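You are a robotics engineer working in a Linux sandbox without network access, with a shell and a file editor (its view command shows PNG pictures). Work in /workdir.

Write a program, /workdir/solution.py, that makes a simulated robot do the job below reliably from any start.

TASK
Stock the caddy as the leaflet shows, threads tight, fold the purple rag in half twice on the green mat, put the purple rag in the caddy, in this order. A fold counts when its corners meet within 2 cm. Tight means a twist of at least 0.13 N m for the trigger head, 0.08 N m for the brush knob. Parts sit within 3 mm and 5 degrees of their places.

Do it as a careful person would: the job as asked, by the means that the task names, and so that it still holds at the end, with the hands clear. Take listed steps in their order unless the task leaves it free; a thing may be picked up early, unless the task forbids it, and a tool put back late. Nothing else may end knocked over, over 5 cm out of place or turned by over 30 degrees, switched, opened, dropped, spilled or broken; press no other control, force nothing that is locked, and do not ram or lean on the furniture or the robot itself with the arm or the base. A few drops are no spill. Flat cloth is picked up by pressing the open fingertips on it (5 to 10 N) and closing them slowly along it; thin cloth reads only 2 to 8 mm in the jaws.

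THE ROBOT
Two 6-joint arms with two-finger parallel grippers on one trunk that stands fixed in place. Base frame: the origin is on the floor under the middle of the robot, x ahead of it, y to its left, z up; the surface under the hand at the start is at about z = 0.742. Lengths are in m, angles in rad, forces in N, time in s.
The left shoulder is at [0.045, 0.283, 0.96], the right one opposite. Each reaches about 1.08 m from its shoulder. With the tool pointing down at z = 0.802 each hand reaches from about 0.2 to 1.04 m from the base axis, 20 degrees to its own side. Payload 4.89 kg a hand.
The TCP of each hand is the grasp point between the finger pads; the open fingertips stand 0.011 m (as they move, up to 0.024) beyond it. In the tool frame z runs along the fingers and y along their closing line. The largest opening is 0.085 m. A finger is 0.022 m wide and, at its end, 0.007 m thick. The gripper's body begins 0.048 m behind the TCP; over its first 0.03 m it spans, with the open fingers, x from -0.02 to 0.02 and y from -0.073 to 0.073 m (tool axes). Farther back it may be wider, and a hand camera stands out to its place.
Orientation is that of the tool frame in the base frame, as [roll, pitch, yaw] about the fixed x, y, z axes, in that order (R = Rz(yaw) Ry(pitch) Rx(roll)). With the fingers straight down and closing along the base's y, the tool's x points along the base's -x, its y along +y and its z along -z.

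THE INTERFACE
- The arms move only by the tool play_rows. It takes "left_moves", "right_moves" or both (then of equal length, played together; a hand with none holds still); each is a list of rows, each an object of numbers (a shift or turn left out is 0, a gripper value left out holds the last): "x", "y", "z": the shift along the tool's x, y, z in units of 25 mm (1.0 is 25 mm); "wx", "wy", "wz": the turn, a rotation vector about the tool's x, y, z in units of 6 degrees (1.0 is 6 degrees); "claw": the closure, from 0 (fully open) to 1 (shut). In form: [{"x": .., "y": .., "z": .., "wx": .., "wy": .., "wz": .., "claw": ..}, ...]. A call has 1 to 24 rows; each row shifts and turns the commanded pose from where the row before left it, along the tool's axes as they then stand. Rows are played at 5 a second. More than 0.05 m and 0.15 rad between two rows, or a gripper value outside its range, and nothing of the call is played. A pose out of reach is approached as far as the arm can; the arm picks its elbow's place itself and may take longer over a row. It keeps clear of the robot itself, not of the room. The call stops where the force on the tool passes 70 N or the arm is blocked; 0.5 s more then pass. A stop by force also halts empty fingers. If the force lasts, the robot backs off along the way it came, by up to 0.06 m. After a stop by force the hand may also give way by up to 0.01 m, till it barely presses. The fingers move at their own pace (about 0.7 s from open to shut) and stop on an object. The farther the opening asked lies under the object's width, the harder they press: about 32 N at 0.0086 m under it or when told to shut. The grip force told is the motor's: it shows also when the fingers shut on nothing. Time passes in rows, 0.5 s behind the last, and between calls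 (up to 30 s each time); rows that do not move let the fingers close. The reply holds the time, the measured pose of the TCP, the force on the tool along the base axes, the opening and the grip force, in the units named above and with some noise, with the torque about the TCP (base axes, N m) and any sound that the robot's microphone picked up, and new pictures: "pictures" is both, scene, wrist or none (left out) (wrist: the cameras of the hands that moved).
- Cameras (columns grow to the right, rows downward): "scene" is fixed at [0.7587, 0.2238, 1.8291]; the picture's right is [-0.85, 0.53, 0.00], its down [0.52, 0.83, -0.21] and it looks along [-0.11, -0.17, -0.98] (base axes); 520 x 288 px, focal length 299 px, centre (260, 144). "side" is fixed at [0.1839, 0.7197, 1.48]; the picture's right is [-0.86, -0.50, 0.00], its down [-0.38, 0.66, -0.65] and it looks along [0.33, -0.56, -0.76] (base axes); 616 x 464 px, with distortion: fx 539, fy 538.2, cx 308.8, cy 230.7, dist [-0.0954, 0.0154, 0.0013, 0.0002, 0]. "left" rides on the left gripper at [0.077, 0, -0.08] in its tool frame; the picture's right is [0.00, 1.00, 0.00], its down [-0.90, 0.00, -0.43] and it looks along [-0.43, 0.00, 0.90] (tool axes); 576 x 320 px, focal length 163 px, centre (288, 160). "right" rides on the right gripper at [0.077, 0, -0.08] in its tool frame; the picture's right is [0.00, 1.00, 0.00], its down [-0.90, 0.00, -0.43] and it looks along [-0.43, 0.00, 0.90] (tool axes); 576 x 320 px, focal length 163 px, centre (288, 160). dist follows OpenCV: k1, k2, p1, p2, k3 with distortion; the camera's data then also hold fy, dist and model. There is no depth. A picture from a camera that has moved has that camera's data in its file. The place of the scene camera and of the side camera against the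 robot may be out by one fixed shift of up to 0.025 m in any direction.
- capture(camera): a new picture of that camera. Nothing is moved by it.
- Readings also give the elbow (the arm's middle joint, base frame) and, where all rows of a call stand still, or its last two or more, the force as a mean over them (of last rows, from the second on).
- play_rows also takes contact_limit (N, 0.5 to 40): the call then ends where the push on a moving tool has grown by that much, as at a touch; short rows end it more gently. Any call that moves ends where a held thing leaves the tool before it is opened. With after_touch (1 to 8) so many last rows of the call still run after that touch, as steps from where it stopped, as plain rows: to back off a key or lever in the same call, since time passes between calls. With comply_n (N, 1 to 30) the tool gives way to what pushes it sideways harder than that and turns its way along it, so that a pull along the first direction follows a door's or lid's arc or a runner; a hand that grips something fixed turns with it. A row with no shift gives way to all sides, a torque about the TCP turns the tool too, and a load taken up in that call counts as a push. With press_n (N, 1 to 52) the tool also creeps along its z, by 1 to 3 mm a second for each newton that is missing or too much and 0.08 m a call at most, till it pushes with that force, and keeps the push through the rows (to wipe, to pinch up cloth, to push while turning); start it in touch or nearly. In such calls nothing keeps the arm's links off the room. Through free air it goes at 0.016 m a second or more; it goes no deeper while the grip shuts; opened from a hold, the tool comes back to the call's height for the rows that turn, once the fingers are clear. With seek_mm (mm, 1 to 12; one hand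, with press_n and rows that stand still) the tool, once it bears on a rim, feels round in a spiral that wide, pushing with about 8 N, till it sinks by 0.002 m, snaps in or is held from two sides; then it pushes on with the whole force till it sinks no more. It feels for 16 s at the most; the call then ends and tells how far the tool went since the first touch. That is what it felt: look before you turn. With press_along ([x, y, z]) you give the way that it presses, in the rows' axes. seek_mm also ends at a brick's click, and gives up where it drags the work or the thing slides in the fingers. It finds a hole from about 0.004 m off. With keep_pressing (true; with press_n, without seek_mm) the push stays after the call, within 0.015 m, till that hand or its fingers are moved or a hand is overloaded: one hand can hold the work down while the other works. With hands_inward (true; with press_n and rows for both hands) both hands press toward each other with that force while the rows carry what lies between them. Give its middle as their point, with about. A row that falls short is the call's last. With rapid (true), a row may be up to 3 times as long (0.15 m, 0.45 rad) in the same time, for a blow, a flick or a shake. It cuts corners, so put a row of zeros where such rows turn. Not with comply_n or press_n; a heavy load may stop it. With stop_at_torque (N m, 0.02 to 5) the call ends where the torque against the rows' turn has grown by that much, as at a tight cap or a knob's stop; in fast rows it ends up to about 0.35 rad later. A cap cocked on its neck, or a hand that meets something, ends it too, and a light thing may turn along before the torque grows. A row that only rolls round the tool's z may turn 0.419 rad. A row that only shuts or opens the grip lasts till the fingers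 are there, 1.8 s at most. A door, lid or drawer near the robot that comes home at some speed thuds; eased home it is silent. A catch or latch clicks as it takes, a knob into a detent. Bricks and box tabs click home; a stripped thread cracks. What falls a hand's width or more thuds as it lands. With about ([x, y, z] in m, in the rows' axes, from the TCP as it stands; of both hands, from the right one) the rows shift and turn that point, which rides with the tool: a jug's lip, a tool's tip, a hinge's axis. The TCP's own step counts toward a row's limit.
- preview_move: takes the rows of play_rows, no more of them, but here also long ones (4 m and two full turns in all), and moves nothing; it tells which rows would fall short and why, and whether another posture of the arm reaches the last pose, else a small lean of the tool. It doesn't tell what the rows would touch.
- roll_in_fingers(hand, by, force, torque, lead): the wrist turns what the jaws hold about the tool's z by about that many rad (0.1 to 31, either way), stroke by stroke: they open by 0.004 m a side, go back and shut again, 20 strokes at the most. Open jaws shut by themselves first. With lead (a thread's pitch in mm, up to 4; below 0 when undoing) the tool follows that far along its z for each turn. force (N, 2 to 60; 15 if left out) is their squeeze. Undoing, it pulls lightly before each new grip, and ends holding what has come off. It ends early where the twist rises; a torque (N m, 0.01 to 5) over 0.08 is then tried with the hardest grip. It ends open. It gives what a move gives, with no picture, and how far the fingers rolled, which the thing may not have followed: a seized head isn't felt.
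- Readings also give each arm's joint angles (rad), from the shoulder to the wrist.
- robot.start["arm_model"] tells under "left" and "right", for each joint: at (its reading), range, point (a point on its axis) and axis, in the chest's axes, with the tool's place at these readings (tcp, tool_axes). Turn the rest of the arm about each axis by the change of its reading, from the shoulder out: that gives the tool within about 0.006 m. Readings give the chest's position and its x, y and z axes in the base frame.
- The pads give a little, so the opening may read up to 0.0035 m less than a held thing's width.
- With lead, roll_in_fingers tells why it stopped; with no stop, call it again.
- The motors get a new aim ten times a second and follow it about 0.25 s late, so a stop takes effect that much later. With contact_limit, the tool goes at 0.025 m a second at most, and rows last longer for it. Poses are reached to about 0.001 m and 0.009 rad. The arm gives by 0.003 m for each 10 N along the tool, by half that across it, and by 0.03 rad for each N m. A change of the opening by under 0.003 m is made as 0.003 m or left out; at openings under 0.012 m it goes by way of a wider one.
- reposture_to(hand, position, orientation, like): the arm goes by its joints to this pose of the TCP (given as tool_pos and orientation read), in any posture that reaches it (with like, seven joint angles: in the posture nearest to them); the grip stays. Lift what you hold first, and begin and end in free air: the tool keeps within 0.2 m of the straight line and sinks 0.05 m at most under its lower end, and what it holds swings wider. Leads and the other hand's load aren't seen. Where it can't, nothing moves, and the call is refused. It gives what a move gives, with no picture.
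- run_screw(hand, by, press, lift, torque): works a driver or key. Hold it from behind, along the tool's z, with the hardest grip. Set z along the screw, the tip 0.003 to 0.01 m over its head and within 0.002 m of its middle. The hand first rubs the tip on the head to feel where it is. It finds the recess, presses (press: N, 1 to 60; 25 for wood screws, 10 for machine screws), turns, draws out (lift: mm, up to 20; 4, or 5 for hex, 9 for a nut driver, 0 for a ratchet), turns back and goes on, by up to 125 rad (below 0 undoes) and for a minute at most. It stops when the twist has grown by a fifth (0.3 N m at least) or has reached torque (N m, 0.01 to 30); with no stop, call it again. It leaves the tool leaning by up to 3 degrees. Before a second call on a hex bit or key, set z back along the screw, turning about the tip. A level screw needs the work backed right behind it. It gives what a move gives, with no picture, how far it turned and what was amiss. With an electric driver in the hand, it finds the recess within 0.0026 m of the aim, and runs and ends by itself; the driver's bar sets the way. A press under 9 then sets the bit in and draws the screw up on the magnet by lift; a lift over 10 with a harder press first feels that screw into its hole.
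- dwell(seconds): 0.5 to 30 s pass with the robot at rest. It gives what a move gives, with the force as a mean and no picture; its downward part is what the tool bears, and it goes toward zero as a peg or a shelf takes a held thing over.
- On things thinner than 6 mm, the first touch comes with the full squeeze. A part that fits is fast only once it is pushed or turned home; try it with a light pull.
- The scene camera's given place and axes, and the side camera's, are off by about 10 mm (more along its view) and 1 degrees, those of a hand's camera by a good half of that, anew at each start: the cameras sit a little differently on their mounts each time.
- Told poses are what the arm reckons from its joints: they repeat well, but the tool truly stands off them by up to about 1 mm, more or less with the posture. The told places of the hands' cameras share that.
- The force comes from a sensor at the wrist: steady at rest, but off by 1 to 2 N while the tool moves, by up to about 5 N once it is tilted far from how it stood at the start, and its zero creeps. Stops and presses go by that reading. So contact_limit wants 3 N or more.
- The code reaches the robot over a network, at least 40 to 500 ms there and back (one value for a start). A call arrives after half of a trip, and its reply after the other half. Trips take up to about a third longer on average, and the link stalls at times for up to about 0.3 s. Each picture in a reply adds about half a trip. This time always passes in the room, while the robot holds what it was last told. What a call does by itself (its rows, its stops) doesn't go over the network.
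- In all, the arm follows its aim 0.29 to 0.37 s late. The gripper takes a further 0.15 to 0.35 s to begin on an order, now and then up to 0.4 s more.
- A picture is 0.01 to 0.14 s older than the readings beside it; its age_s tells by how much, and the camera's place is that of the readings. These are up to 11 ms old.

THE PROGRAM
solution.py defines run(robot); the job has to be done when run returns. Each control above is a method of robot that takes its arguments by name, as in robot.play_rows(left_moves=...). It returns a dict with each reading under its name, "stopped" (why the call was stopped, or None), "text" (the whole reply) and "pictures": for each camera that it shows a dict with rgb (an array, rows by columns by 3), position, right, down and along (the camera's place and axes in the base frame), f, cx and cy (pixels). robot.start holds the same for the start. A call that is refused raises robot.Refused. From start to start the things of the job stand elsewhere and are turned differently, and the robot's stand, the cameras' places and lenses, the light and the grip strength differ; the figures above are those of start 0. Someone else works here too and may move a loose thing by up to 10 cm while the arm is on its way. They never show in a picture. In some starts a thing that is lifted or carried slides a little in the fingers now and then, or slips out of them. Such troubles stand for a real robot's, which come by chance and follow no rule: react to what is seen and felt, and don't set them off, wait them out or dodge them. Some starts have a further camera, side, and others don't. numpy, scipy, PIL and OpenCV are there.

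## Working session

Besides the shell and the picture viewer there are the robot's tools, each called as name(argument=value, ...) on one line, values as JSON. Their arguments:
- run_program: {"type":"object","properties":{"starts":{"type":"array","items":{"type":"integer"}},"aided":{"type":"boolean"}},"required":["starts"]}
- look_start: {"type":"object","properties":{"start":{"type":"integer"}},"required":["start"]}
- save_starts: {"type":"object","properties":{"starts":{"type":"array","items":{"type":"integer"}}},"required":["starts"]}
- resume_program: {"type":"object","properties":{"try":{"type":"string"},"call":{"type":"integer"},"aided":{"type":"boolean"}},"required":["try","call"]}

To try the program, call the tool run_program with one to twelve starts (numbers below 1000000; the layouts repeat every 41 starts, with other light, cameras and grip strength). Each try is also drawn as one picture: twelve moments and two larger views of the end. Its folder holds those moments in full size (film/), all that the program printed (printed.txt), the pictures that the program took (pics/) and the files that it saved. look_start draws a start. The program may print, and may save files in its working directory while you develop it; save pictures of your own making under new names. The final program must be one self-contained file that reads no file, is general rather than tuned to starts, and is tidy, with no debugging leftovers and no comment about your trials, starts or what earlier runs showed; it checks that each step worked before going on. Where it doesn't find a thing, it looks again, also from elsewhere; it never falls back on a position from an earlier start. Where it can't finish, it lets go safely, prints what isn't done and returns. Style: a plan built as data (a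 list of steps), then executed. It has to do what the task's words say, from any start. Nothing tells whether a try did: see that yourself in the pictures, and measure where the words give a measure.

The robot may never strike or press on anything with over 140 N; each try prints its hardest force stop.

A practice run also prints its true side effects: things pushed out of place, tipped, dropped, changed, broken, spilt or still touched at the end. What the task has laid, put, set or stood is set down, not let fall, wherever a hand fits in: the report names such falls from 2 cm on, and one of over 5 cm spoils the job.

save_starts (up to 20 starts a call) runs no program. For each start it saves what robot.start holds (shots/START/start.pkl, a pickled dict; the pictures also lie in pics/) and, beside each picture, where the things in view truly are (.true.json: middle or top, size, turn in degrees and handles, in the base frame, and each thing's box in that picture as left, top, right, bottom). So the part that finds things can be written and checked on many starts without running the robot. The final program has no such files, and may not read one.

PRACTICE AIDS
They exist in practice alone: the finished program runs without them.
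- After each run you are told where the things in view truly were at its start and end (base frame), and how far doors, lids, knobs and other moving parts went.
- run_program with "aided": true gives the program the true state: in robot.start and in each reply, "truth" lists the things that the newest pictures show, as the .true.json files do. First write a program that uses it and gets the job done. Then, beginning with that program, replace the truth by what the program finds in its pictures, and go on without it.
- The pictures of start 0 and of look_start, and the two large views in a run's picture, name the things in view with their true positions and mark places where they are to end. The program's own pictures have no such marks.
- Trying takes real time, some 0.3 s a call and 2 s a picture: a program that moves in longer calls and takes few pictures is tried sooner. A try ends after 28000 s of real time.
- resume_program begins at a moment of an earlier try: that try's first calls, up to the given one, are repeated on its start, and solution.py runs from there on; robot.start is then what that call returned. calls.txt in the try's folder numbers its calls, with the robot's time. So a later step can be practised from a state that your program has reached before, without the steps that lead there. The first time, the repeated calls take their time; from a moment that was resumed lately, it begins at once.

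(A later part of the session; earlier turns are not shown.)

run_program(starts=[221,224,230,238,216,228,218,207,217,235,243,206], aided=true)

```text
start 221: the program ran to its end; ended at 557 s after 184 calls; force stops 0; side effects: ck bottle on the floor; ck brush on the floor; ck knob on the floor; ck handle on the floor; ck roll on the floor; ck cover on the floor; picture: runs/027_start221/film.png
truly, at the start (base frame, m): square bottle middle [0.628, -0.122, 0.806], turned -9.0 degrees; dip tube middle [0.65, 0.35, 0.814], turned -90.0 degrees; seat brush middle [0.604, -0.201, 0.765], turned -106.0 degrees; roller handle middle [0.945, 0.038, 0.818], turned 55.0 degrees; lint roll middle [0.814, -0.346, 0.78], turned -13.0 degrees; roll cover middle [0.655, -0.286, 0.78], turned 77.0 degrees; trigger head middle [0.941, 0.275, 0.775], turned 122.0 degrees; brush knob middle [0.863, -0.411, 0.755], turned -161.0 degrees; purple rag middle [0.807, -0.129, 0.758], its own corners [[0.774, -0.117, 0.744], [0.744, -0.207, 0.782], [0.772, -0.243, 0.744], [0.927, -0.079, 0.744]], 41% lying open; green mat top [0.75, -0.06, 0.742], turned 90.0 degrees; caddy top [0.693, 0.185, 0.747], turned 90.0 degrees; caddy middle [0.735, 0.185, 0.766], turned -90.0 degrees; vent cap middle [0.625, 0.505, 0.753], turned -90.0 degrees
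truly, at the end (base frame, m): square bottle middle [0.604, 0.303, 0.025], turned 35.0 degrees; dip tube middle [0.65, 0.35, 0.814], turned -90.0 degrees; seat brush middle [0.491, 0.671, 0.023], turned -78.0 degrees; roller handle middle [0.229, 0.638, 0.02], turned 83.0 degrees; lint roll middle [0.374, -0.771, 0.019], turned 45.0 degrees; roll cover middle [0.475, 0.773, 0.023], turned -12.0 degrees; trigger head middle [0.941, 0.275, 0.775], turned 122.0 degrees; brush knob middle [0.103, -0.305, 0.014], turned 42.0 degrees; purple rag middle [0.726, -0.144, 0.745], its own corners [[0.58, -0.007, 0.744], [0.579, -0.285, 0.744], [0.876, -0.276, 0.743], [0.853, -0.013, 0.743]], 99% lying open; green mat top [0.75, -0.06, 0.742], turned 90.0 degrees; caddy top [0.693, 0.185, 0.747], turned 90.0 degrees; caddy middle [0.735, 0.185, 0.766], turned -90.0 degrees; chair kit leaflet middle [1.102, -0.039, 0.873], turned -85.0 degrees; red plug middle [0.784, -0.571, 0.747], turned 90.0 degrees; red plug middle [0.784, -0.617, 0.747], turned 90.0 degrees; torch middle [0.974, -0.6, 0.883], turned -90.0 degrees
fold the rag the first time: the left hand didn't get hold of the rag
fold the rag the first time: the right hand didn't get hold of the rag
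fold the rag the first time: the right hand didn't get hold of the rag
oves, **options)["stopped"]
              ~~~~~~~~~^^^^^^^^^^^^^^^^^^^^^^^^^^^^^^^^^
  File "solution.py", line 2371, in logged
    if time.time()-D.t0>CAP or D.calls>2500: raise RuntimeError('dev cap')
                                             ^^^^^^^^^^^^^^^^^^^^^^^^^^^^^
RuntimeError: dev cap

start 224: the program ran to its end; ended at 523 s after 171 calls; force stops 0; side effects: ck bottle on the floor; ck head on the floor; ck brush on the floor; ck knob on the floor; ck roll on the floor; ck cover on the floor; picture: runs/027_start224/film.png
truly, at the start (base frame, m): square bottle middle [0.703, -0.358, 0.806], turned -12.0 degrees; dip tube middle [0.65, 0.4, 0.814], turned -90.0 degrees; seat brush middle [0.816, -0.356, 0.765], turned 85.0 degrees; roller handle middle [0.868, 0.263, 0.818], turned -178.0 degrees; lint roll middle [0.661, -0.135, 0.78], turned 178.0 degrees; roll cover middle [0.74, -0.244, 0.78], turned -16.0 degrees; trigger head middle [0.89, 0.07, 0.775], turned 5.0 degrees; brush knob middle [0.634, -0.021, 0.755], turned -13.0 degrees; purple rag middle [0.799, -0.068, 0.761], its own corners [[0.771, -0.062, 0.744], [0.736, -0.149, 0.78], [0.765, -0.175, 0.744], [0.914, -0.041, 0.744]], 37% lying open; green mat top [0.75, -0.01, 0.742], turned 90.0 degrees; caddy top [0.724, 0.254, 0.747], turned -4.0 degrees; caddy middle [0.721, 0.212, 0.766], turned 176.0 degrees; tank lid middle [0.735, 0.53, 0.756], turned -90.0 degrees; red lead middle [0.669, -0.544, 0.743]; vent cap middle [0.625, 0.555, 0.753], turned -90.0 degrees; waste tank middle [0.86, 0.53, 0.79], turned -90.0 degrees
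truly, at the end (base frame, m): square bottle middle [0.37, -0.772, 0.025], turned -73.0 degrees; dip tube middle [0.65, 0.4, 0.814], turned -90.0 degrees; seat brush middle [-0.538, 0.122, 0.023], turned 109.0 degrees; roller handle middle [0.868, 0.263, 0.818], turned -178.0 degrees; lint roll middle [0.3, 0.693, 0.038], turned -87.0 degrees; roll cover middle [0.302, -0.697, 0.038], turned -8.0 degrees; trigger head middle [0.313, 0.639, 0.015], turned 29.0 degrees; brush knob middle [-0.14, 0.845, 0.014], turned 129.0 degrees; purple rag middle [0.717, -0.167, 0.745], its own corners [[0.841, -0.031, 0.753], [0.858, -0.305, 0.753], [0.565, -0.303, 0.746], [0.577, -0.026, 0.744]], 99% lying open; green mat top [0.75, -0.01, 0.742], turned 90.0 degrees; caddy top [0.724, 0.254, 0.747], turned -4.0 degrees; red plug middle [0.784, -0.521, 0.747], turned 90.0 degrees; chair kit leaflet middle [1.081, 0.09, 0.873], turned -92.0 degrees; caddy middle [0.721, 0.212, 0.766], turned 176.0 degrees; red plug middle [0.784, -0.567, 0.747], turned 90.0 degrees; torch middle [0.974, -0.55, 0.883], turned -90.0 degrees
spread the rag on the mat: the right hand didn't get hold of the rag
spread the rag on the mat: the left hand didn't get hold of the rag
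oves, **options)["stopped"]
              ~~~~~~~~~^^^^^^^^^^^^^^^^^^^^^^^^^^^^^^^^^
  File "solution.py", line 2371, in logged
    if time.time()-D.t0>CAP or D.calls>2500: raise RuntimeError('dev cap')
                                             ^^^^^^^^^^^^^^^^^^^^^^^^^^^^^
RuntimeError: dev cap

start 230: the program ran to its end; ended at 521 s after 184 calls; force stops 0; side effects: ck bottle on the floor; ck brush on the floor; ck knob on the floor; ck handle on the floor; ck roll on the floor; ck cover on the floor; picture: runs/027_start230/film.png
truly, at the start (base frame, m): square bottle middle [0.787, -0.279, 0.806], turned 59.0 degrees; dip tube middle [0.6, 0.4, 0.814], turned -90.0 degrees; seat brush middle [0.587, -0.287, 0.765], turned -66.0 degrees; roller handle middle [0.954, 0.126, 0.796], turned 161.0 degrees; lint roll middle [0.547, -0.153, 0.78], turned -103.0 degrees; roll cover middle [0.635, -0.149, 0.78], turned -95.0 degrees; trigger head middle [0.673, 0.462, 0.755], turned 114.0 degrees; brush knob middle [0.622, -0.384, 0.755], turned 5.0 degrees; purple rag middle [0.761, -0.089, 0.758], its own corners [[0.727, -0.084, 0.744], [0.708, -0.19, 0.759], [0.748, -0.208, 0.744], [0.86, -0.049, 0.744]], 42% lying open; green mat top [0.7, -0.01, 0.742], turned 90.0 degrees; caddy top [0.706, 0.247, 0.747], turned 13.0 degrees; caddy middle [0.716, 0.206, 0.766], turned -167.0 degrees; vent cap middle [0.575, 0.555, 0.753], turned -90.0 degrees
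truly, at the end (base frame, m): square bottle middle [0.491, -0.592, 0.025], turned -116.0 degrees; dip tube middle [0.6, 0.4, 0.814], turned -90.0 degrees; seat brush middle [0.179, -0.944, 0.018], turned 116.0 degrees; roller handle middle [0.034, 0.472, 0.02], turned -62.0 degrees; lint roll middle [0.359, -0.746, 0.019], turned -122.0 degrees; roll cover middle [0.008, -1.132, 0.023], turned -105.0 degrees; trigger head middle [0.673, 0.462, 0.755], turned 114.0 degrees; brush knob middle [0.301, -0.703, 0.013], turned 34.0 degrees; purple rag middle [0.7, 0.264, 0.762], its own corners [[0.738, 0.317, 0.769], [0.726, 0.319, 0.804], [0.742, 0.322, 0.775], [0.738, 0.318, 0.772]], 22% lying open; green mat top [0.7, -0.01, 0.742], turned 90.0 degrees; caddy top [0.706, 0.247, 0.747], turned 13.0 degrees; caddy middle [0.716, 0.206, 0.766], turned -167.0 degrees; tank lid middle [0.685, 0.53, 0.756], turned -90.0 degrees; waste tank middle [0.81, 0.53, 0.79], turned -90.0 degrees; vent cap middle [0.575, 0.555, 0.753], turned -90.0 degrees; brush nozzle middle [0.795, 0.615, 0.791], turned 0.0 degrees
truly, parts that move: light switch rocker turns from -7 (shut) to 7 (open) degrees: 7 at the start, 7 to 7 on the way, 7 at the end
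fold the rag the second time: the corners don't meet
oves, **options)["stopped"]
              ~~~~~~~~~^^^^^^^^^^^^^^^^^^^^^^^^^^^^^^^^^
  File "solution.py", line 2371, in logged
    if time.time()-D.t0>CAP or D.calls>2500: raise RuntimeError('dev cap')
                                             ^^^^^^^^^^^^^^^^^^^^^^^^^^^^^
RuntimeError: dev cap

start 238: the program ran to its end; ended at 557 s after 184 calls; force stops 0; side effects: ck brush on the floor; ck knob on the floor; ck roll on the floor; ck cover on the floor; picture: runs/027_start238/film.png
truly, at the start (base frame, m): square bottle middle [0.785, -0.365, 0.806], turned -60.0 degrees; dip tube middle [0.6, 0.3, 0.814], turned -90.0 degrees; seat brush middle [0.576, -0.338, 0.765], turned 139.0 degrees; roller handle middle [0.878, 0.322, 0.818], turned 93.0 degrees; lint roll middle [0.858, -0.281, 0.78], turned 123.0 degrees; roll cover middle [0.592, -0.453, 0.78], turned -58.0 degrees; trigger head middle [0.723, 0.301, 0.784], turned -4.0 degrees; brush knob middle [0.742, -0.467, 0.755], turned -12.0 degrees; purple rag middle [0.738, -0.203, 0.757], its own corners [[0.709, -0.182, 0.744], [0.668, -0.272, 0.779], [0.688, -0.316, 0.744], [0.892, -0.154, 0.746]], 43% lying open; green mat top [0.7, -0.11, 0.742], turned 90.0 degrees; caddy top [0.692, 0.118, 0.747], turned 72.0 degrees; caddy middle [0.732, 0.105, 0.766], turned -108.0 degrees; vent cap middle [0.575, 0.455, 0.753], turned -90.0 degrees; tank lid middle [0.685, 0.43, 0.756], turned -90.0 degrees
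truly, at the end (base frame, m): square bottle middle [0.82, -0.363, 0.767], turned -63.0 degrees; dip tube middle [0.6, 0.3, 0.814], turned -90.0 degrees; seat brush middle [0.107, 0.773, 0.018], turned 137.0 degrees; roller handle middle [0.878, 0.322, 0.818], turned 93.0 degrees; lint roll middle [0.332, -0.82, 0.019], turned -168.0 degrees; roll cover middle [0.247, -1.003, 0.023], turned -11.0 degrees; trigger head middle [0.723, 0.301, 0.784], turned -4.0 degrees; brush knob middle [0.338, -1.069, 0.014], turned -69.0 degrees; purple rag middle [0.61, -0.247, 0.754], its own corners [[0.537, -0.277, 0.744], [0.516, -0.171, 0.744], [0.8, -0.217, 0.754], [0.545, -0.229, 0.773]], 45% lying open; green mat top [0.7, -0.11, 0.742], turned 90.0 degrees; caddy top [0.692, 0.118, 0.747], turned 72.0 degrees; motor cover middle [0.605, 0.635, 0.794], turned -90.0 degrees; vent cap middle [0.575, 0.455, 0.753], turned -90.0 degrees; foam filter middle [0.605, 0.545, 0.751], turned -90.0 degrees; red lead middle [0.619, -0.644, 0.743]; blue lead middle [0.619, -0.736, 0.743]
truly, parts that move: light switch rocker turns from -7 (shut) to 7 (open) degrees: 7 at the start, 7 to 7 on the way, 7 at the end
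clear: the bottle slipped from the right hand
spread the rag on the mat: the right hand didn't get hold of the rag
spread the rag on the mat: the left hand didn't get hold of the rag
spread the rag on the mat: the right hand didn't get hold of the rag
spread the rag on the mat: the left hand didn't get hold of the rag
spread the rag on the mat: the left hand didn't get hold of the rag
spread the rag on the mat: the rag slipped from the left hand
not done: spread the rag on the mat; fold the rag the first time; fold the rag the second time; put the rag in the caddy

start 216: the program ran to its end; ended at 431 s after 126 calls; force stops 0; side effects: ck bottle on the floor; ck brush on the floor; ck roll on the floor; ck cover on the floor; ck rag is still touched; picture: runs/027_start216/film.png
truly, at the start (base frame, m): square bottle middle [0.813, -0.493, 0.806], turned -86.0 degrees; dip tube middle [0.6, 0.35, 0.814], turned -90.0 degrees; seat brush middle [0.6, -0.045, 0.765], turned -144.0 degrees; roller handle middle [0.879, 0.231, 0.818], turned -75.0 degrees; lint roll middle [0.666, -0.259, 0.78], turned 11.0 degrees; roll cover middle [0.776, -0.381, 0.78], turned 178.0 degrees; trigger head middle [0.959, 0.297, 0.755], turned 47.0 degrees; brush knob middle [0.69, -0.347, 0.755], turned 79.0 degrees; purple rag middle [0.738, -0.128, 0.758], its own corners [[0.705, -0.11, 0.744], [0.669, -0.193, 0.782], [0.705, -0.242, 0.744], [0.886, -0.075, 0.745]], 42% lying open; green mat top [0.7, -0.06, 0.742], turned 90.0 degrees; caddy top [0.717, 0.192, 0.747], turned -91.0 degrees; caddy middle [0.675, 0.193, 0.766], turned 89.0 degrees; tank lid middle [0.685, 0.48, 0.756], turned -90.0 degrees; vent cap middle [0.575, 0.505, 0.753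], turned -90.0 degrees
truly, at the end (base frame, m): square bottle middle [0.278, -0.327, 0.025], turned -98.0 degrees; dip tube middle [0.6, 0.35, 0.814], turned -90.0 degrees; seat brush middle [0.307, -0.714, 0.023], turned -145.0 degrees; roller handle middle [0.879, 0.231, 0.818], turned -75.0 degrees; lint roll middle [-0.027, -0.308, 0.019], turned 40.0 degrees; roll cover middle [0.626, -1.089, 0.023], turned 26.0 degrees; trigger head middle [0.959, 0.297, 0.755], turned 47.0 degrees; brush knob middle [0.166, -0.115, 0.06], turned -128.0 degrees; purple rag middle [0.709, -0.271, 0.748], its own corners [[0.567, -0.178, 0.747], [0.632, -0.442, 0.744], [0.735, -0.332, 0.758], [0.804, -0.1, 0.752]], 74% lying open; green mat top [0.7, -0.06, 0.742], turned 90.0 degrees; caddy top [0.717, 0.192, 0.747], turned -91.0 degrees; red lead middle [0.619, -0.594, 0.743]; red plug middle [0.734, -0.571, 0.747], turned 90.0 degrees; red plug middle [0.734, -0.617, 0.747], turned 90.0 degrees; blue plug middle [0.734, -0.663, 0.747], turned 90.0 degrees; blue lead middle [0.619, -0.686, 0.743]
truly, parts that move: light switch rocker turns from -7 (shut) to 7 (open) degrees: 7 at the start, 7 to 7 on the way, 7 at the end
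spread the rag on the mat: the rag slipped from the right hand
oves, **options)["stopped"]
              ~~~~~~~~~^^^^^^^^^^^^^^^^^^^^^^^^^^^^^^^^^
  File "solution.py", line 2371, in logged
    if time.time()-D.t0>CAP or D.calls>2500: raise RuntimeError('dev cap')
                                             ^^^^^^^^^^^^^^^^^^^^^^^^^^^^^
RuntimeError: dev cap

start 228: the program ran to its end; ended at 481 s after 166 calls; force stops 0; side effects: ck bottle on the floor; ck brush on the floor; ck knob on the floor; ck roll on the floor; ck cover on the floor; picture: runs/027_start228/film.png
truly, at the start (base frame, m): square bottle middle [0.728, -0.297, 0.806], turned 94.0 degrees; dip tube middle [0.6, 0.35, 0.814], turned -90.0 degrees; seat brush middle [0.904, -0.333, 0.765], turned 40.0 degrees; roller handle middle [0.891, 0.201, 0.818], turned 129.0 degrees; lint roll middle [0.593, -0.108, 0.78], turned -45.0 degrees; roll cover middle [0.623, -0.311, 0.78], turned -90.0 degrees; trigger head middle [0.766, 0.365, 0.783], turned -77.0 degrees; brush knob middle [0.551, -0.341, 0.755], turned -104.0 degrees; purple rag middle [0.749, -0.118, 0.761], its own corners [[0.721, -0.111, 0.744], [0.687, -0.198, 0.78], [0.716, -0.225, 0.744], [0.864, -0.091, 0.744]], 37% lying open; green mat top [0.7, -0.06, 0.742], turned 90.0 degrees; caddy top [0.634, 0.169, 0.747], turned 75.0 degrees; caddy middle [0.675, 0.158, 0.766], turned -105.0 degrees; tank lid middle [0.685, 0.48, 0.756], turned -90.0 degrees; vent cap middle [0.575, 0.505, 0.753], turned -90.0 degrees; waste tank middle [0.81, 0.48, 0.79], turned -90.0 degrees; float middle [0.69, 0.565, 0.751], turned -90.0 degrees
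truly, at the end (base frame, m): square bottle middle [0.24, -0.362, 0.025], turned -153.0 degrees; dip tube middle [0.6, 0.35, 0.814], turned -90.0 degrees; seat brush middle [0.287, -0.788, 0.023], turned -80.0 degrees; roller handle middle [0.891, 0.201, 0.818], turned 129.0 degrees; lint roll middle [0.303, 0.703, 0.038], turned -36.0 degrees; roll cover middle [0.302, -0.702, 0.038], turned -93.0 degrees; trigger head middle [0.766, 0.365, 0.783], turned -77.0 degrees; brush knob middle [0.175, 1.029, 0.014], turned 172.0 degrees; purple rag middle [0.623, 0.171, 0.76], its own corners [[0.592, 0.258, 0.752], [0.588, 0.261, 0.758], [0.585, 0.256, 0.772], [0.596, 0.254, 0.749]], 25% lying open; green mat top [0.7, -0.06, 0.742], turned 90.0 degrees; caddy top [0.634, 0.169, 0.747], turned 75.0 degrees; vent cap middle [0.575, 0.505, 0.753], turned -90.0 degrees; motor cover middle [0.605, 0.685, 0.794], turned -90.0 degrees; foam filter middle [0.605, 0.595, 0.751], turned -90.0 degrees; red lead middle [0.619, -0.594, 0.743]; blue lead middle [0.619, -0.686, 0.743]
truly, parts that move: light switch rocker turns from -7 (shut) to 7 (open) degrees: 7 at the start, 7 to 7 on the way, 7 at the end
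the job is done

start 218: the program ran to its end; ended at 500 s after 163 calls; force stops 0; side effects: ck bottle on the floor; ck brush on the floor; ck knob on the floor; ck roll on the floor; ck cover on the floor; ck rag is still touched; picture: runs/027_start218/film.png
truly, at the start (base frame, m): square bottle middle [0.653, -0.154, 0.806], turned 74.0 degrees; dip tube middle [0.45, 0.45, 0.814], turned -90.0 degrees; seat brush middle [0.542, -0.276, 0.765], turned 25.0 degrees; roller handle middle [0.637, 0.2, 0.818], turned -11.0 degrees; lint roll middle [0.405, -0.098, 0.78], turned -6.0 degrees; roll cover middle [0.679, -0.339, 0.78], turned -125.0 degrees; trigger head middle [0.648, 0.312, 0.775], turned -67.0 degrees; brush knob middle [0.615, -0.275, 0.755], turned 101.0 degrees; purple rag middle [0.599, -0.018, 0.761], its own corners [[0.571, -0.012, 0.744], [0.536, -0.099, 0.78], [0.565, -0.125, 0.744], [0.714, 0.009, 0.744]], 37% lying open; green mat top [0.55, 0.04, 0.742], turned 90.0 degrees; caddy top [0.477, 0.291, 0.747], turned 6.0 degrees; caddy middle [0.481, 0.249, 0.766], turned -174.0 degrees; waste tank middle [0.66, 0.58, 0.79], turned -90.0 degrees; tank lid middle [0.535, 0.58, 0.756], turned -90.0 degrees; chair kit leaflet middle [0.9, 0.171, 0.873], turned -97.0 degrees; torch middle [0.774, -0.5, 0.883], turned -90.0 degrees
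truly, at the end (base frame, m): square bottle middle [0.196, 0.394, 0.025], turned 138.0 degrees; dip tube middle [0.45, 0.45, 0.814], turned -90.0 degrees; seat brush middle [0.411, -0.529, 0.018], turned 131.0 degrees; roller handle middle [0.637, 0.2, 0.818], turned -11.0 degrees; lint roll middle [0.399, 0.867, 0.019], turned -31.0 degrees; roll cover middle [0.124, -0.881, 0.023], turned 120.0 degrees; trigger head middle [0.648, 0.312, 0.775], turned -67.0 degrees; brush knob middle [0.301, -0.702, 0.013], turned 104.0 degrees; purple rag middle [0.653, -0.049, 0.75], its own corners [[0.735, 0.075, 0.747], [0.495, -0.058, 0.744], [0.723, -0.203, 0.757], [0.745, 0.063, 0.746]], 59% lying open; green mat top [0.55, 0.04, 0.742], turned 90.0 degrees; caddy top [0.477, 0.291, 0.747], turned 6.0 degrees; chair kit leaflet middle [0.9, 0.171, 0.873], turned -97.0 degrees; red plug middle [0.584, -0.471, 0.747], turned 90.0 degrees; torch middle [0.774, -0.5, 0.883], turned -90.0 degrees; caddy middle [0.481, 0.249, 0.766], turned -174.0 degrees; red plug middle [0.584, -0.517, 0.747], turned 90.0 degrees
truly, parts that move: light switch rocker turns from -7 (shut) to 7 (open) degrees: 7 at the start, 7 to 7 on the way, 7 at the end
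fold the rag the first time: the corners don't meet
fold the rag the first time: the rag no longer lies ready
oves, **options)["stopped"]
              ~~~~~~~~~^^^^^^^^^^^^^^^^^^^^^^^^^^^^^^^^^
  File "solution.py", line 2371, in logged
    if time.time()-D.t0>CAP or D.calls>2500: raise RuntimeError('dev cap')
                                             ^^^^^^^^^^^^^^^^^^^^^^^^^^^^^
RuntimeError: dev cap

start 207: the program ran to its end; ended at 484 s after 177 calls; force stops 0; side effects: ck bottle on the floor; ck brush on the floor; ck knob on the floor; ck roll on the floor; ck cover on the floor; ck rag is still touched; picture: runs/027_start207/film.png
truly, at the start (base frame, m): square bottle middle [0.469, -0.183, 0.806], turned -9.0 degrees; dip tube middle [0.5, 0.4, 0.814], turned -90.0 degrees; seat brush middle [0.641, -0.319, 0.765], turned 127.0 degrees; roller handle middle [0.663, 0.387, 0.826], turned -172.0 degrees; lint roll middle [0.461, -0.27, 0.78], turned 148.0 degrees; roll cover middle [0.741, -0.345, 0.78], turned 137.0 degrees; trigger head middle [0.812, 0.4, 0.756], turned 77.0 degrees; brush knob middle [0.563, -0.349, 0.755], turned 66.0 degrees; purple rag middle [0.624, -0.099, 0.758], its own corners [[0.598, -0.089, 0.744], [0.547, -0.166, 0.781], [0.577, -0.203, 0.744], [0.768, -0.041, 0.745]], 40% lying open; green mat top [0.6, -0.01, 0.742], turned 90.0 degrees; caddy top [0.555, 0.218, 0.747], turned 86.0 degrees; caddy middle [0.597, 0.215, 0.766], turned -94.0 degrees; torch middle [0.824, -0.55, 0.883], turned -90.0 degrees; red plug middle [0.634, -0.521, 0.747], turned 90.0 degrees; radio middle [0.824, -0.64, 0.89], turned -90.0 degrees; red plug middle [0.634, -0.567, 0.747], turned 90.0 degrees
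truly, at the end (base frame, m): square bottle middle [0.303, 0.703, 0.064], turned -9.0 degrees; dip tube middle [0.5, 0.4, 0.814], turned -90.0 degrees; seat brush middle [0.616, -1.187, 0.02], turned -120.0 degrees; roller handle middle [0.663, 0.387, 0.826], turned -172.0 degrees; lint roll middle [0.233, 0.671, 0.019], turned 122.0 degrees; roll cover middle [0.303, -0.703, 0.038], turned 133.0 degrees; trigger head middle [0.812, 0.4, 0.756], turned 77.0 degrees; brush knob middle [0.406, 0.527, 0.014], turned 34.0 degrees; purple rag middle [0.541, 0.214, 0.759], its own corners [[0.485, 0.279, 0.75], [0.489, 0.286, 0.773], [0.495, 0.297, 0.754], [0.493, 0.297, 0.749]], 24% lying open; green mat top [0.6, -0.01, 0.742], turned 90.0 degrees; caddy top [0.555, 0.218, 0.747], turned 86.0 degrees; caddy middle [0.597, 0.215, 0.766], turned -94.0 degrees; red lead middle [0.519, -0.544, 0.743]; blue lead middle [0.519, -0.636, 0.743]; tank lid middle [0.585, 0.53, 0.756], turned -90.0 degrees; yellow lead middle [0.519, -0.728, 0.743]
put the rag in the caddy: the rag doesn't lie folded in the caddy
put the rag in the caddy: the rag no longer lies folded
fold the rag the second time: the rag no longer lies ready
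fold the rag the first time: the rag no longer lies ready
oves, **options)["stopped"]
              ~~~~~~~~~^^^^^^^^^^^^^^^^^^^^^^^^^^^^^^^^^
  File "solution.py", line 2371, in logged
    if time.time()-D.t0>CAP or D.calls>2500: raise RuntimeError('dev cap')
                                             ^^^^^^^^^^^^^^^^^^^^^^^^^^^^^
RuntimeError: dev cap

start 217: the program ran to its end; ended at 485 s after 149 calls; force stops 0; side effects: ck bottle on the floor; ck brush on the floor; ck knob on the floor; ck roll on the floor; ck cover on the floor; ck rag is still touched; picture: runs/027_start217/film.png
truly, at the start (base frame, m): square bottle middle [0.624, -0.317, 0.806], turned -144.0 degrees; dip tube middle [0.45, 0.4, 0.814], turned -90.0 degrees; seat brush middle [0.491, -0.304, 0.765], turned -26.0 degrees; roller handle middle [0.597, 0.508, 0.765], turned 176.0 degrees; lint roll middle [0.422, -0.419, 0.78], turned 152.0 degrees; roll cover middle [0.405, -0.342, 0.78], turned 80.0 degrees; trigger head middle [0.745, 0.429, 0.775], turned 118.0 degrees; brush knob middle [0.397, -0.21, 0.755], turned -130.0 degrees; purple rag middle [0.601, -0.098, 0.758], its own corners [[0.572, -0.081, 0.744], [0.509, -0.143, 0.779], [0.545, -0.205, 0.744], [0.756, -0.065, 0.744]], 42% lying open; green mat top [0.55, -0.01, 0.742], turned 90.0 degrees; caddy top [0.546, 0.22, 0.747], turned 105.0 degrees; caddy middle [0.587, 0.231, 0.766], turned -75.0 degrees; waste tank middle [0.663, 0.53, 0.79], turned -89.0 degrees; tank lid middle [0.535, 0.53, 0.756], turned -90.0 degrees; red plug middle [0.584, -0.521, 0.747], turned 90.0 degrees; torch middle [0.774, -0.55, 0.883], turned -90.0 degrees
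truly, at the end (base frame, m): square bottle middle [0.294, 0.694, 0.064], turned -140.0 degrees; dip tube middle [0.45, 0.4, 0.814], turned -90.0 degrees; seat brush middle [0.43, 0.749, 0.023], turned 36.0 degrees; roller handle middle [0.597, 0.508, 0.765], turned 176.0 degrees; lint roll middle [0.418, 0.586, 0.019], turned 55.0 degrees; roll cover middle [0.316, 0.769, 0.023], turned 164.0 degrees; trigger head middle [0.745, 0.429, 0.775], turned 118.0 degrees; brush knob middle [0.401, 0.651, 0.014], turned 154.0 degrees; purple rag middle [0.408, -0.291, 0.923], its own corners [[0.439, -0.156, 0.79], [0.47, -0.419, 0.797], [0.392, -0.386, 1.053], [0.395, -0.175, 1.052]], 21% lying open; green mat top [0.55, -0.01, 0.742], turned 90.0 degrees; caddy top [0.546, 0.22, 0.747], turned 105.0 degrees; red lead middle [0.469, -0.544, 0.743]; red plug middle [0.584, -0.521, 0.747], turned 90.0 degrees; red plug middle [0.584, -0.567, 0.747], turned 90.0 degrees; blue lead middle [0.469, -0.636, 0.743]; blue plug middle [0.584, -0.613, 0.747], turned 90.0 degrees
fold the rag the first time: the hands can't get at the rag's edge
oves, **options)["stopped"]
              ~~~~~~~~~^^^^^^^^^^^^^^^^^^^^^^^^^^^^^^^^^
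  File "solution.py", line 2371, in logged
    if time.time()-D.t0>CAP or D.calls>2500: raise RuntimeError('dev cap')
                                             ^^^^^^^^^^^^^^^^^^^^^^^^^^^^^
RuntimeError: dev cap

start 235: the program ran to its end; ended at 478 s after 172 calls; force stops 0; side effects: ck bottle on the floor; ck brush on the floor; ck knob on the floor; ck roll on the floor; ck cover on the floor; ck rag is still touched; picture: runs/027_start235/film.png
truly, at the start (base frame, m): square bottle middle [0.574, -0.131, 0.806], turned -172.0 degrees; dip tube middle [0.5, 0.5, 0.814], turned -90.0 degrees; seat brush middle [0.528, -0.262, 0.765], turned 133.0 degrees; roller handle middle [0.674, 0.521, 0.826], turned 47.0 degrees; lint roll middle [0.526, 0.11, 0.78], turned -124.0 degrees; roll cover middle [0.476, 0.012, 0.78], turned 76.0 degrees; trigger head middle [0.825, 0.536, 0.769], turned -170.0 degrees; brush knob middle [0.66, -0.146, 0.755], turned 169.0 degrees; purple rag middle [0.66, 0.008, 0.757], its own corners [[0.622, 0.022, 0.744], [0.606, -0.079, 0.767], [0.646, -0.117, 0.744], [0.803, 0.089, 0.745]], 46% lying open; green mat top [0.6, 0.09, 0.742], turned 90.0 degrees; caddy top [0.616, 0.354, 0.747], turned 6.0 degrees; caddy middle [0.621, 0.312, 0.766], turned -174.0 degrees; red plug middle [0.634, -0.421, 0.747], turned 90.0 degrees; red lead middle [0.519, -0.444, 0.743]; tank lid middle [0.585, 0.63, 0.756], turned -90.0 degrees; torch middle [0.824, -0.45, 0.883], turned -90.0 degrees
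truly, at the end (base frame, m): square bottle middle [0.415, 0.721, 0.025], turned 107.0 degrees; dip tube middle [0.5, 0.5, 0.814], turned -90.0 degrees; seat brush middle [0.207, 0.794, 0.018], turned -165.0 degrees; roller handle middle [0.674, 0.521, 0.826], turned 47.0 degrees; lint roll middle [0.362, 0.793, 0.019], turned 158.0 degrees; roll cover middle [0.301, 0.701, 0.038], turned 66.0 degrees; trigger head middle [0.825, 0.536, 0.769], turned -170.0 degrees; brush knob middle [0.253, 1.133, 0.014], turned 70.0 degrees; purple rag middle [0.474, -0.117, 1.057], its own corners [[0.432, -0.097, 0.96], [0.397, -0.133, 1.032], [0.401, -0.118, 1.023], [0.402, -0.106, 1.021]], 14% lying open; green mat top [0.6, 0.09, 0.742], turned 90.0 degrees; caddy top [0.617, 0.354, 0.747], turned 6.0 degrees; blue lead middle [0.519, -0.536, 0.743]; yellow lead middle [0.519, -0.628, 0.743]; red lead middle [0.519, -0.444, 0.743]; blue plug middle [0.634, -0.559, 0.747], turned 90.0 degrees; yellow plug middle [0.634, -0.605, 0.747], turned 90.0 degrees
truly, parts that move: light switch rocker turns from -7 (shut) to 7 (open) degrees: 7 at the start, 7 to 7 on the way, 7 at the end
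put the rag in the caddy: the rag doesn't lie folded in the caddy
put the rag in the caddy: the rag no longer lies folded
fold the rag the second time: the rag no longer lies ready
fold the rag the first time: the rag no longer lies ready
oves, **options)["stopped"]
              ~~~~~~~~~^^^^^^^^^^^^^^^^^^^^^^^^^^^^^^^^^
  File "solution.py", line 2371, in logged
    if time.time()-D.t0>CAP or D.calls>2500: raise RuntimeError('dev cap')
                                             ^^^^^^^^^^^^^^^^^^^^^^^^^^^^^
RuntimeError: dev cap

start 243: the program ran to its end; ended at 540 s after 192 calls; force stops 0; side effects: ck bottle on the floor; ck brush on the floor; ck roll on the floor; ck cover on the floor; ck rag is still touched; picture: runs/027_start243/film.png
truly, at the start (base frame, m): square bottle middle [0.715, -0.427, 0.806], turned -53.0 degrees; dip tube middle [0.5, 0.35, 0.814], turned -90.0 degrees; seat brush middle [0.479, -0.185, 0.765], turned 20.0 degrees; roller handle middle [0.767, 0.379, 0.818], turned 129.0 degrees; lint roll middle [0.485, -0.097, 0.78], turned -147.0 degrees; roll cover middle [0.54, -0.445, 0.78], turned 160.0 degrees; trigger head middle [0.575, 0.435, 0.761], turned -13.0 degrees; brush knob middle [0.69, -0.238, 0.755], turned -8.0 degrees; purple rag middle [0.662, -0.156, 0.759], its own corners [[0.632, -0.144, 0.744], [0.57, -0.206, 0.777], [0.631, -0.275, 0.744], [0.791, -0.125, 0.744]], 41% lying open; green mat top [0.6, -0.06, 0.742], turned 90.0 degrees; caddy top [0.549, 0.118, 0.747], turned 115.0 degrees; caddy middle [0.587, 0.136, 0.766], turned -65.0 degrees; waste tank middle [0.71, 0.48, 0.79], turned -90.0 degrees
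truly, at the end (base frame, m): square bottle middle [0.683, -0.765, 0.025], turned -79.0 degrees; dip tube middle [0.5, 0.35, 0.814], turned -90.0 degrees; seat brush middle [0.303, 0.702, 0.023], turned 19.0 degrees; roller handle middle [0.767, 0.379, 0.818], turned 129.0 degrees; lint roll middle [0.375, 0.752, 0.019], turned -55.0 degrees; roll cover middle [0.298, -0.698, 0.038], turned 153.0 degrees; trigger head middle [0.575, 0.435, 0.761], turned -13.0 degrees; brush knob middle [0.69, -0.238, 0.755], turned -7.0 degrees; purple rag middle [0.553, -0.106, 0.755], its own corners [[0.497, -0.068, 0.75], [0.493, -0.067, 0.793], [0.494, -0.064, 0.767], [0.495, -0.058, 0.755]], 22% lying open; green mat top [0.6, -0.06, 0.742], turned 90.0 degrees; caddy top [0.549, 0.118, 0.747], turned 115.0 degrees; caddy middle [0.587, 0.136, 0.766], turned -65.0 degrees; red lead middle [0.519, -0.594, 0.743]; blue lead middle [0.519, -0.686, 0.743]; yellow lead middle [0.519, -0.778, 0.743]; red plug middle [0.634, -0.571, 0.747], turned 90.0 degrees
oves, **options)["stopped"]
              ~~~~~~~~~^^^^^^^^^^^^^^^^^^^^^^^^^^^^^^^^^
  File "solution.py", line 2371, in logged
    if time.time()-D.t0>CAP or D.calls>2500: raise RuntimeError('dev cap')
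                                             ^^^^^^^^^^^^^^^^^^^^^^^^^^^^^
RuntimeError: dev cap

start 206: the program ran to its end; ended at 454 s after 146 calls; force stops 0; side effects: ck bottle on the floor; ck brush on the floor; ck knob on the floor; picture: runs/027_start206/film.png
truly, at the start (base frame, m): square bottle middle [0.565, -0.099, 0.806], turned 4.0 degrees; dip tube middle [0.55, 0.4, 0.814], turned -90.0 degrees; seat brush middle [0.565, -0.409, 0.765], turned 138.0 degrees; roller handle middle [0.838, 0.432, 0.818], turned -113.0 degrees; lint roll middle [0.511, -0.243, 0.78], turned 77.0 degrees; roll cover middle [0.772, -0.198, 0.78], turned -177.0 degrees; trigger head middle [0.685, 0.471, 0.756], turned 161.0 degrees; brush knob middle [0.708, -0.225, 0.755], turned -111.0 degrees; purple rag middle [0.699, -0.068, 0.761], its own corners [[0.671, -0.061, 0.744], [0.637, -0.148, 0.78], [0.666, -0.175, 0.744], [0.814, -0.041, 0.744]], 37% lying open; green mat top [0.65, -0.01, 0.742], turned 90.0 degrees; caddy top [0.714, 0.222, 0.747], turned -69.0 degrees; caddy middle [0.675, 0.207, 0.766], turned 111.0 degrees; red plug middle [0.684, -0.521, 0.747], turned 90.0 degrees; torch middle [0.874, -0.55, 0.883], turned -90.0 degrees; red lead middle [0.569, -0.544, 0.743]; red plug middle [0.684, -0.567, 0.747], turned 90.0 degrees
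truly, at the end (base frame, m): square bottle middle [0.039, -1.078, 0.025], turned -77.0 degrees; dip tube middle [0.55, 0.4, 0.814], turned -90.0 degrees; seat brush middle [0.299, -0.7, 0.023], turned 173.0 degrees; roller handle middle [0.838, 0.432, 0.818], turned -113.0 degrees; lint roll middle [0.299, -0.7, 0.072], turned 108.0 degrees; roll cover middle [0.298, -0.7, 0.074], turned -166.0 degrees; trigger head middle [0.685, 0.471, 0.756], turned 161.0 degrees; brush knob middle [0.386, -0.79, 0.014], turned -157.0 degrees; purple rag middle [0.731, 0.227, 0.761], its own corners [[0.788, 0.166, 0.756], [0.795, 0.168, 0.762], [0.807, 0.178, 0.766], [0.789, 0.164, 0.753]], 24% lying open; green mat top [0.65, -0.01, 0.742], turned 90.0 degrees; caddy top [0.714, 0.222, 0.747], turned -69.0 degrees; caddy middle [0.675, 0.207, 0.766], turned 111.0 degrees; chair kit leaflet middle [0.973, -0.058, 0.873], turned -88.0 degrees; waste tank middle [0.76, 0.531, 0.79], turned -90.0 degrees; red lead middle [0.569, -0.544, 0.743]; blue lead middle [0.569, -0.636, 0.743]
oves, **options)["stopped"]
              ~~~~~~~~~^^^^^^^^^^^^^^^^^^^^^^^^^^^^^^^^^
  File "solution.py", line 2371, in logged
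    if time.time()-D.t0>CAP or D.calls>2500: raise RuntimeError('dev cap')
                                             ^^^^^^^^^^^^^^^^^^^^^^^^^^^^^
RuntimeError: dev cap
```

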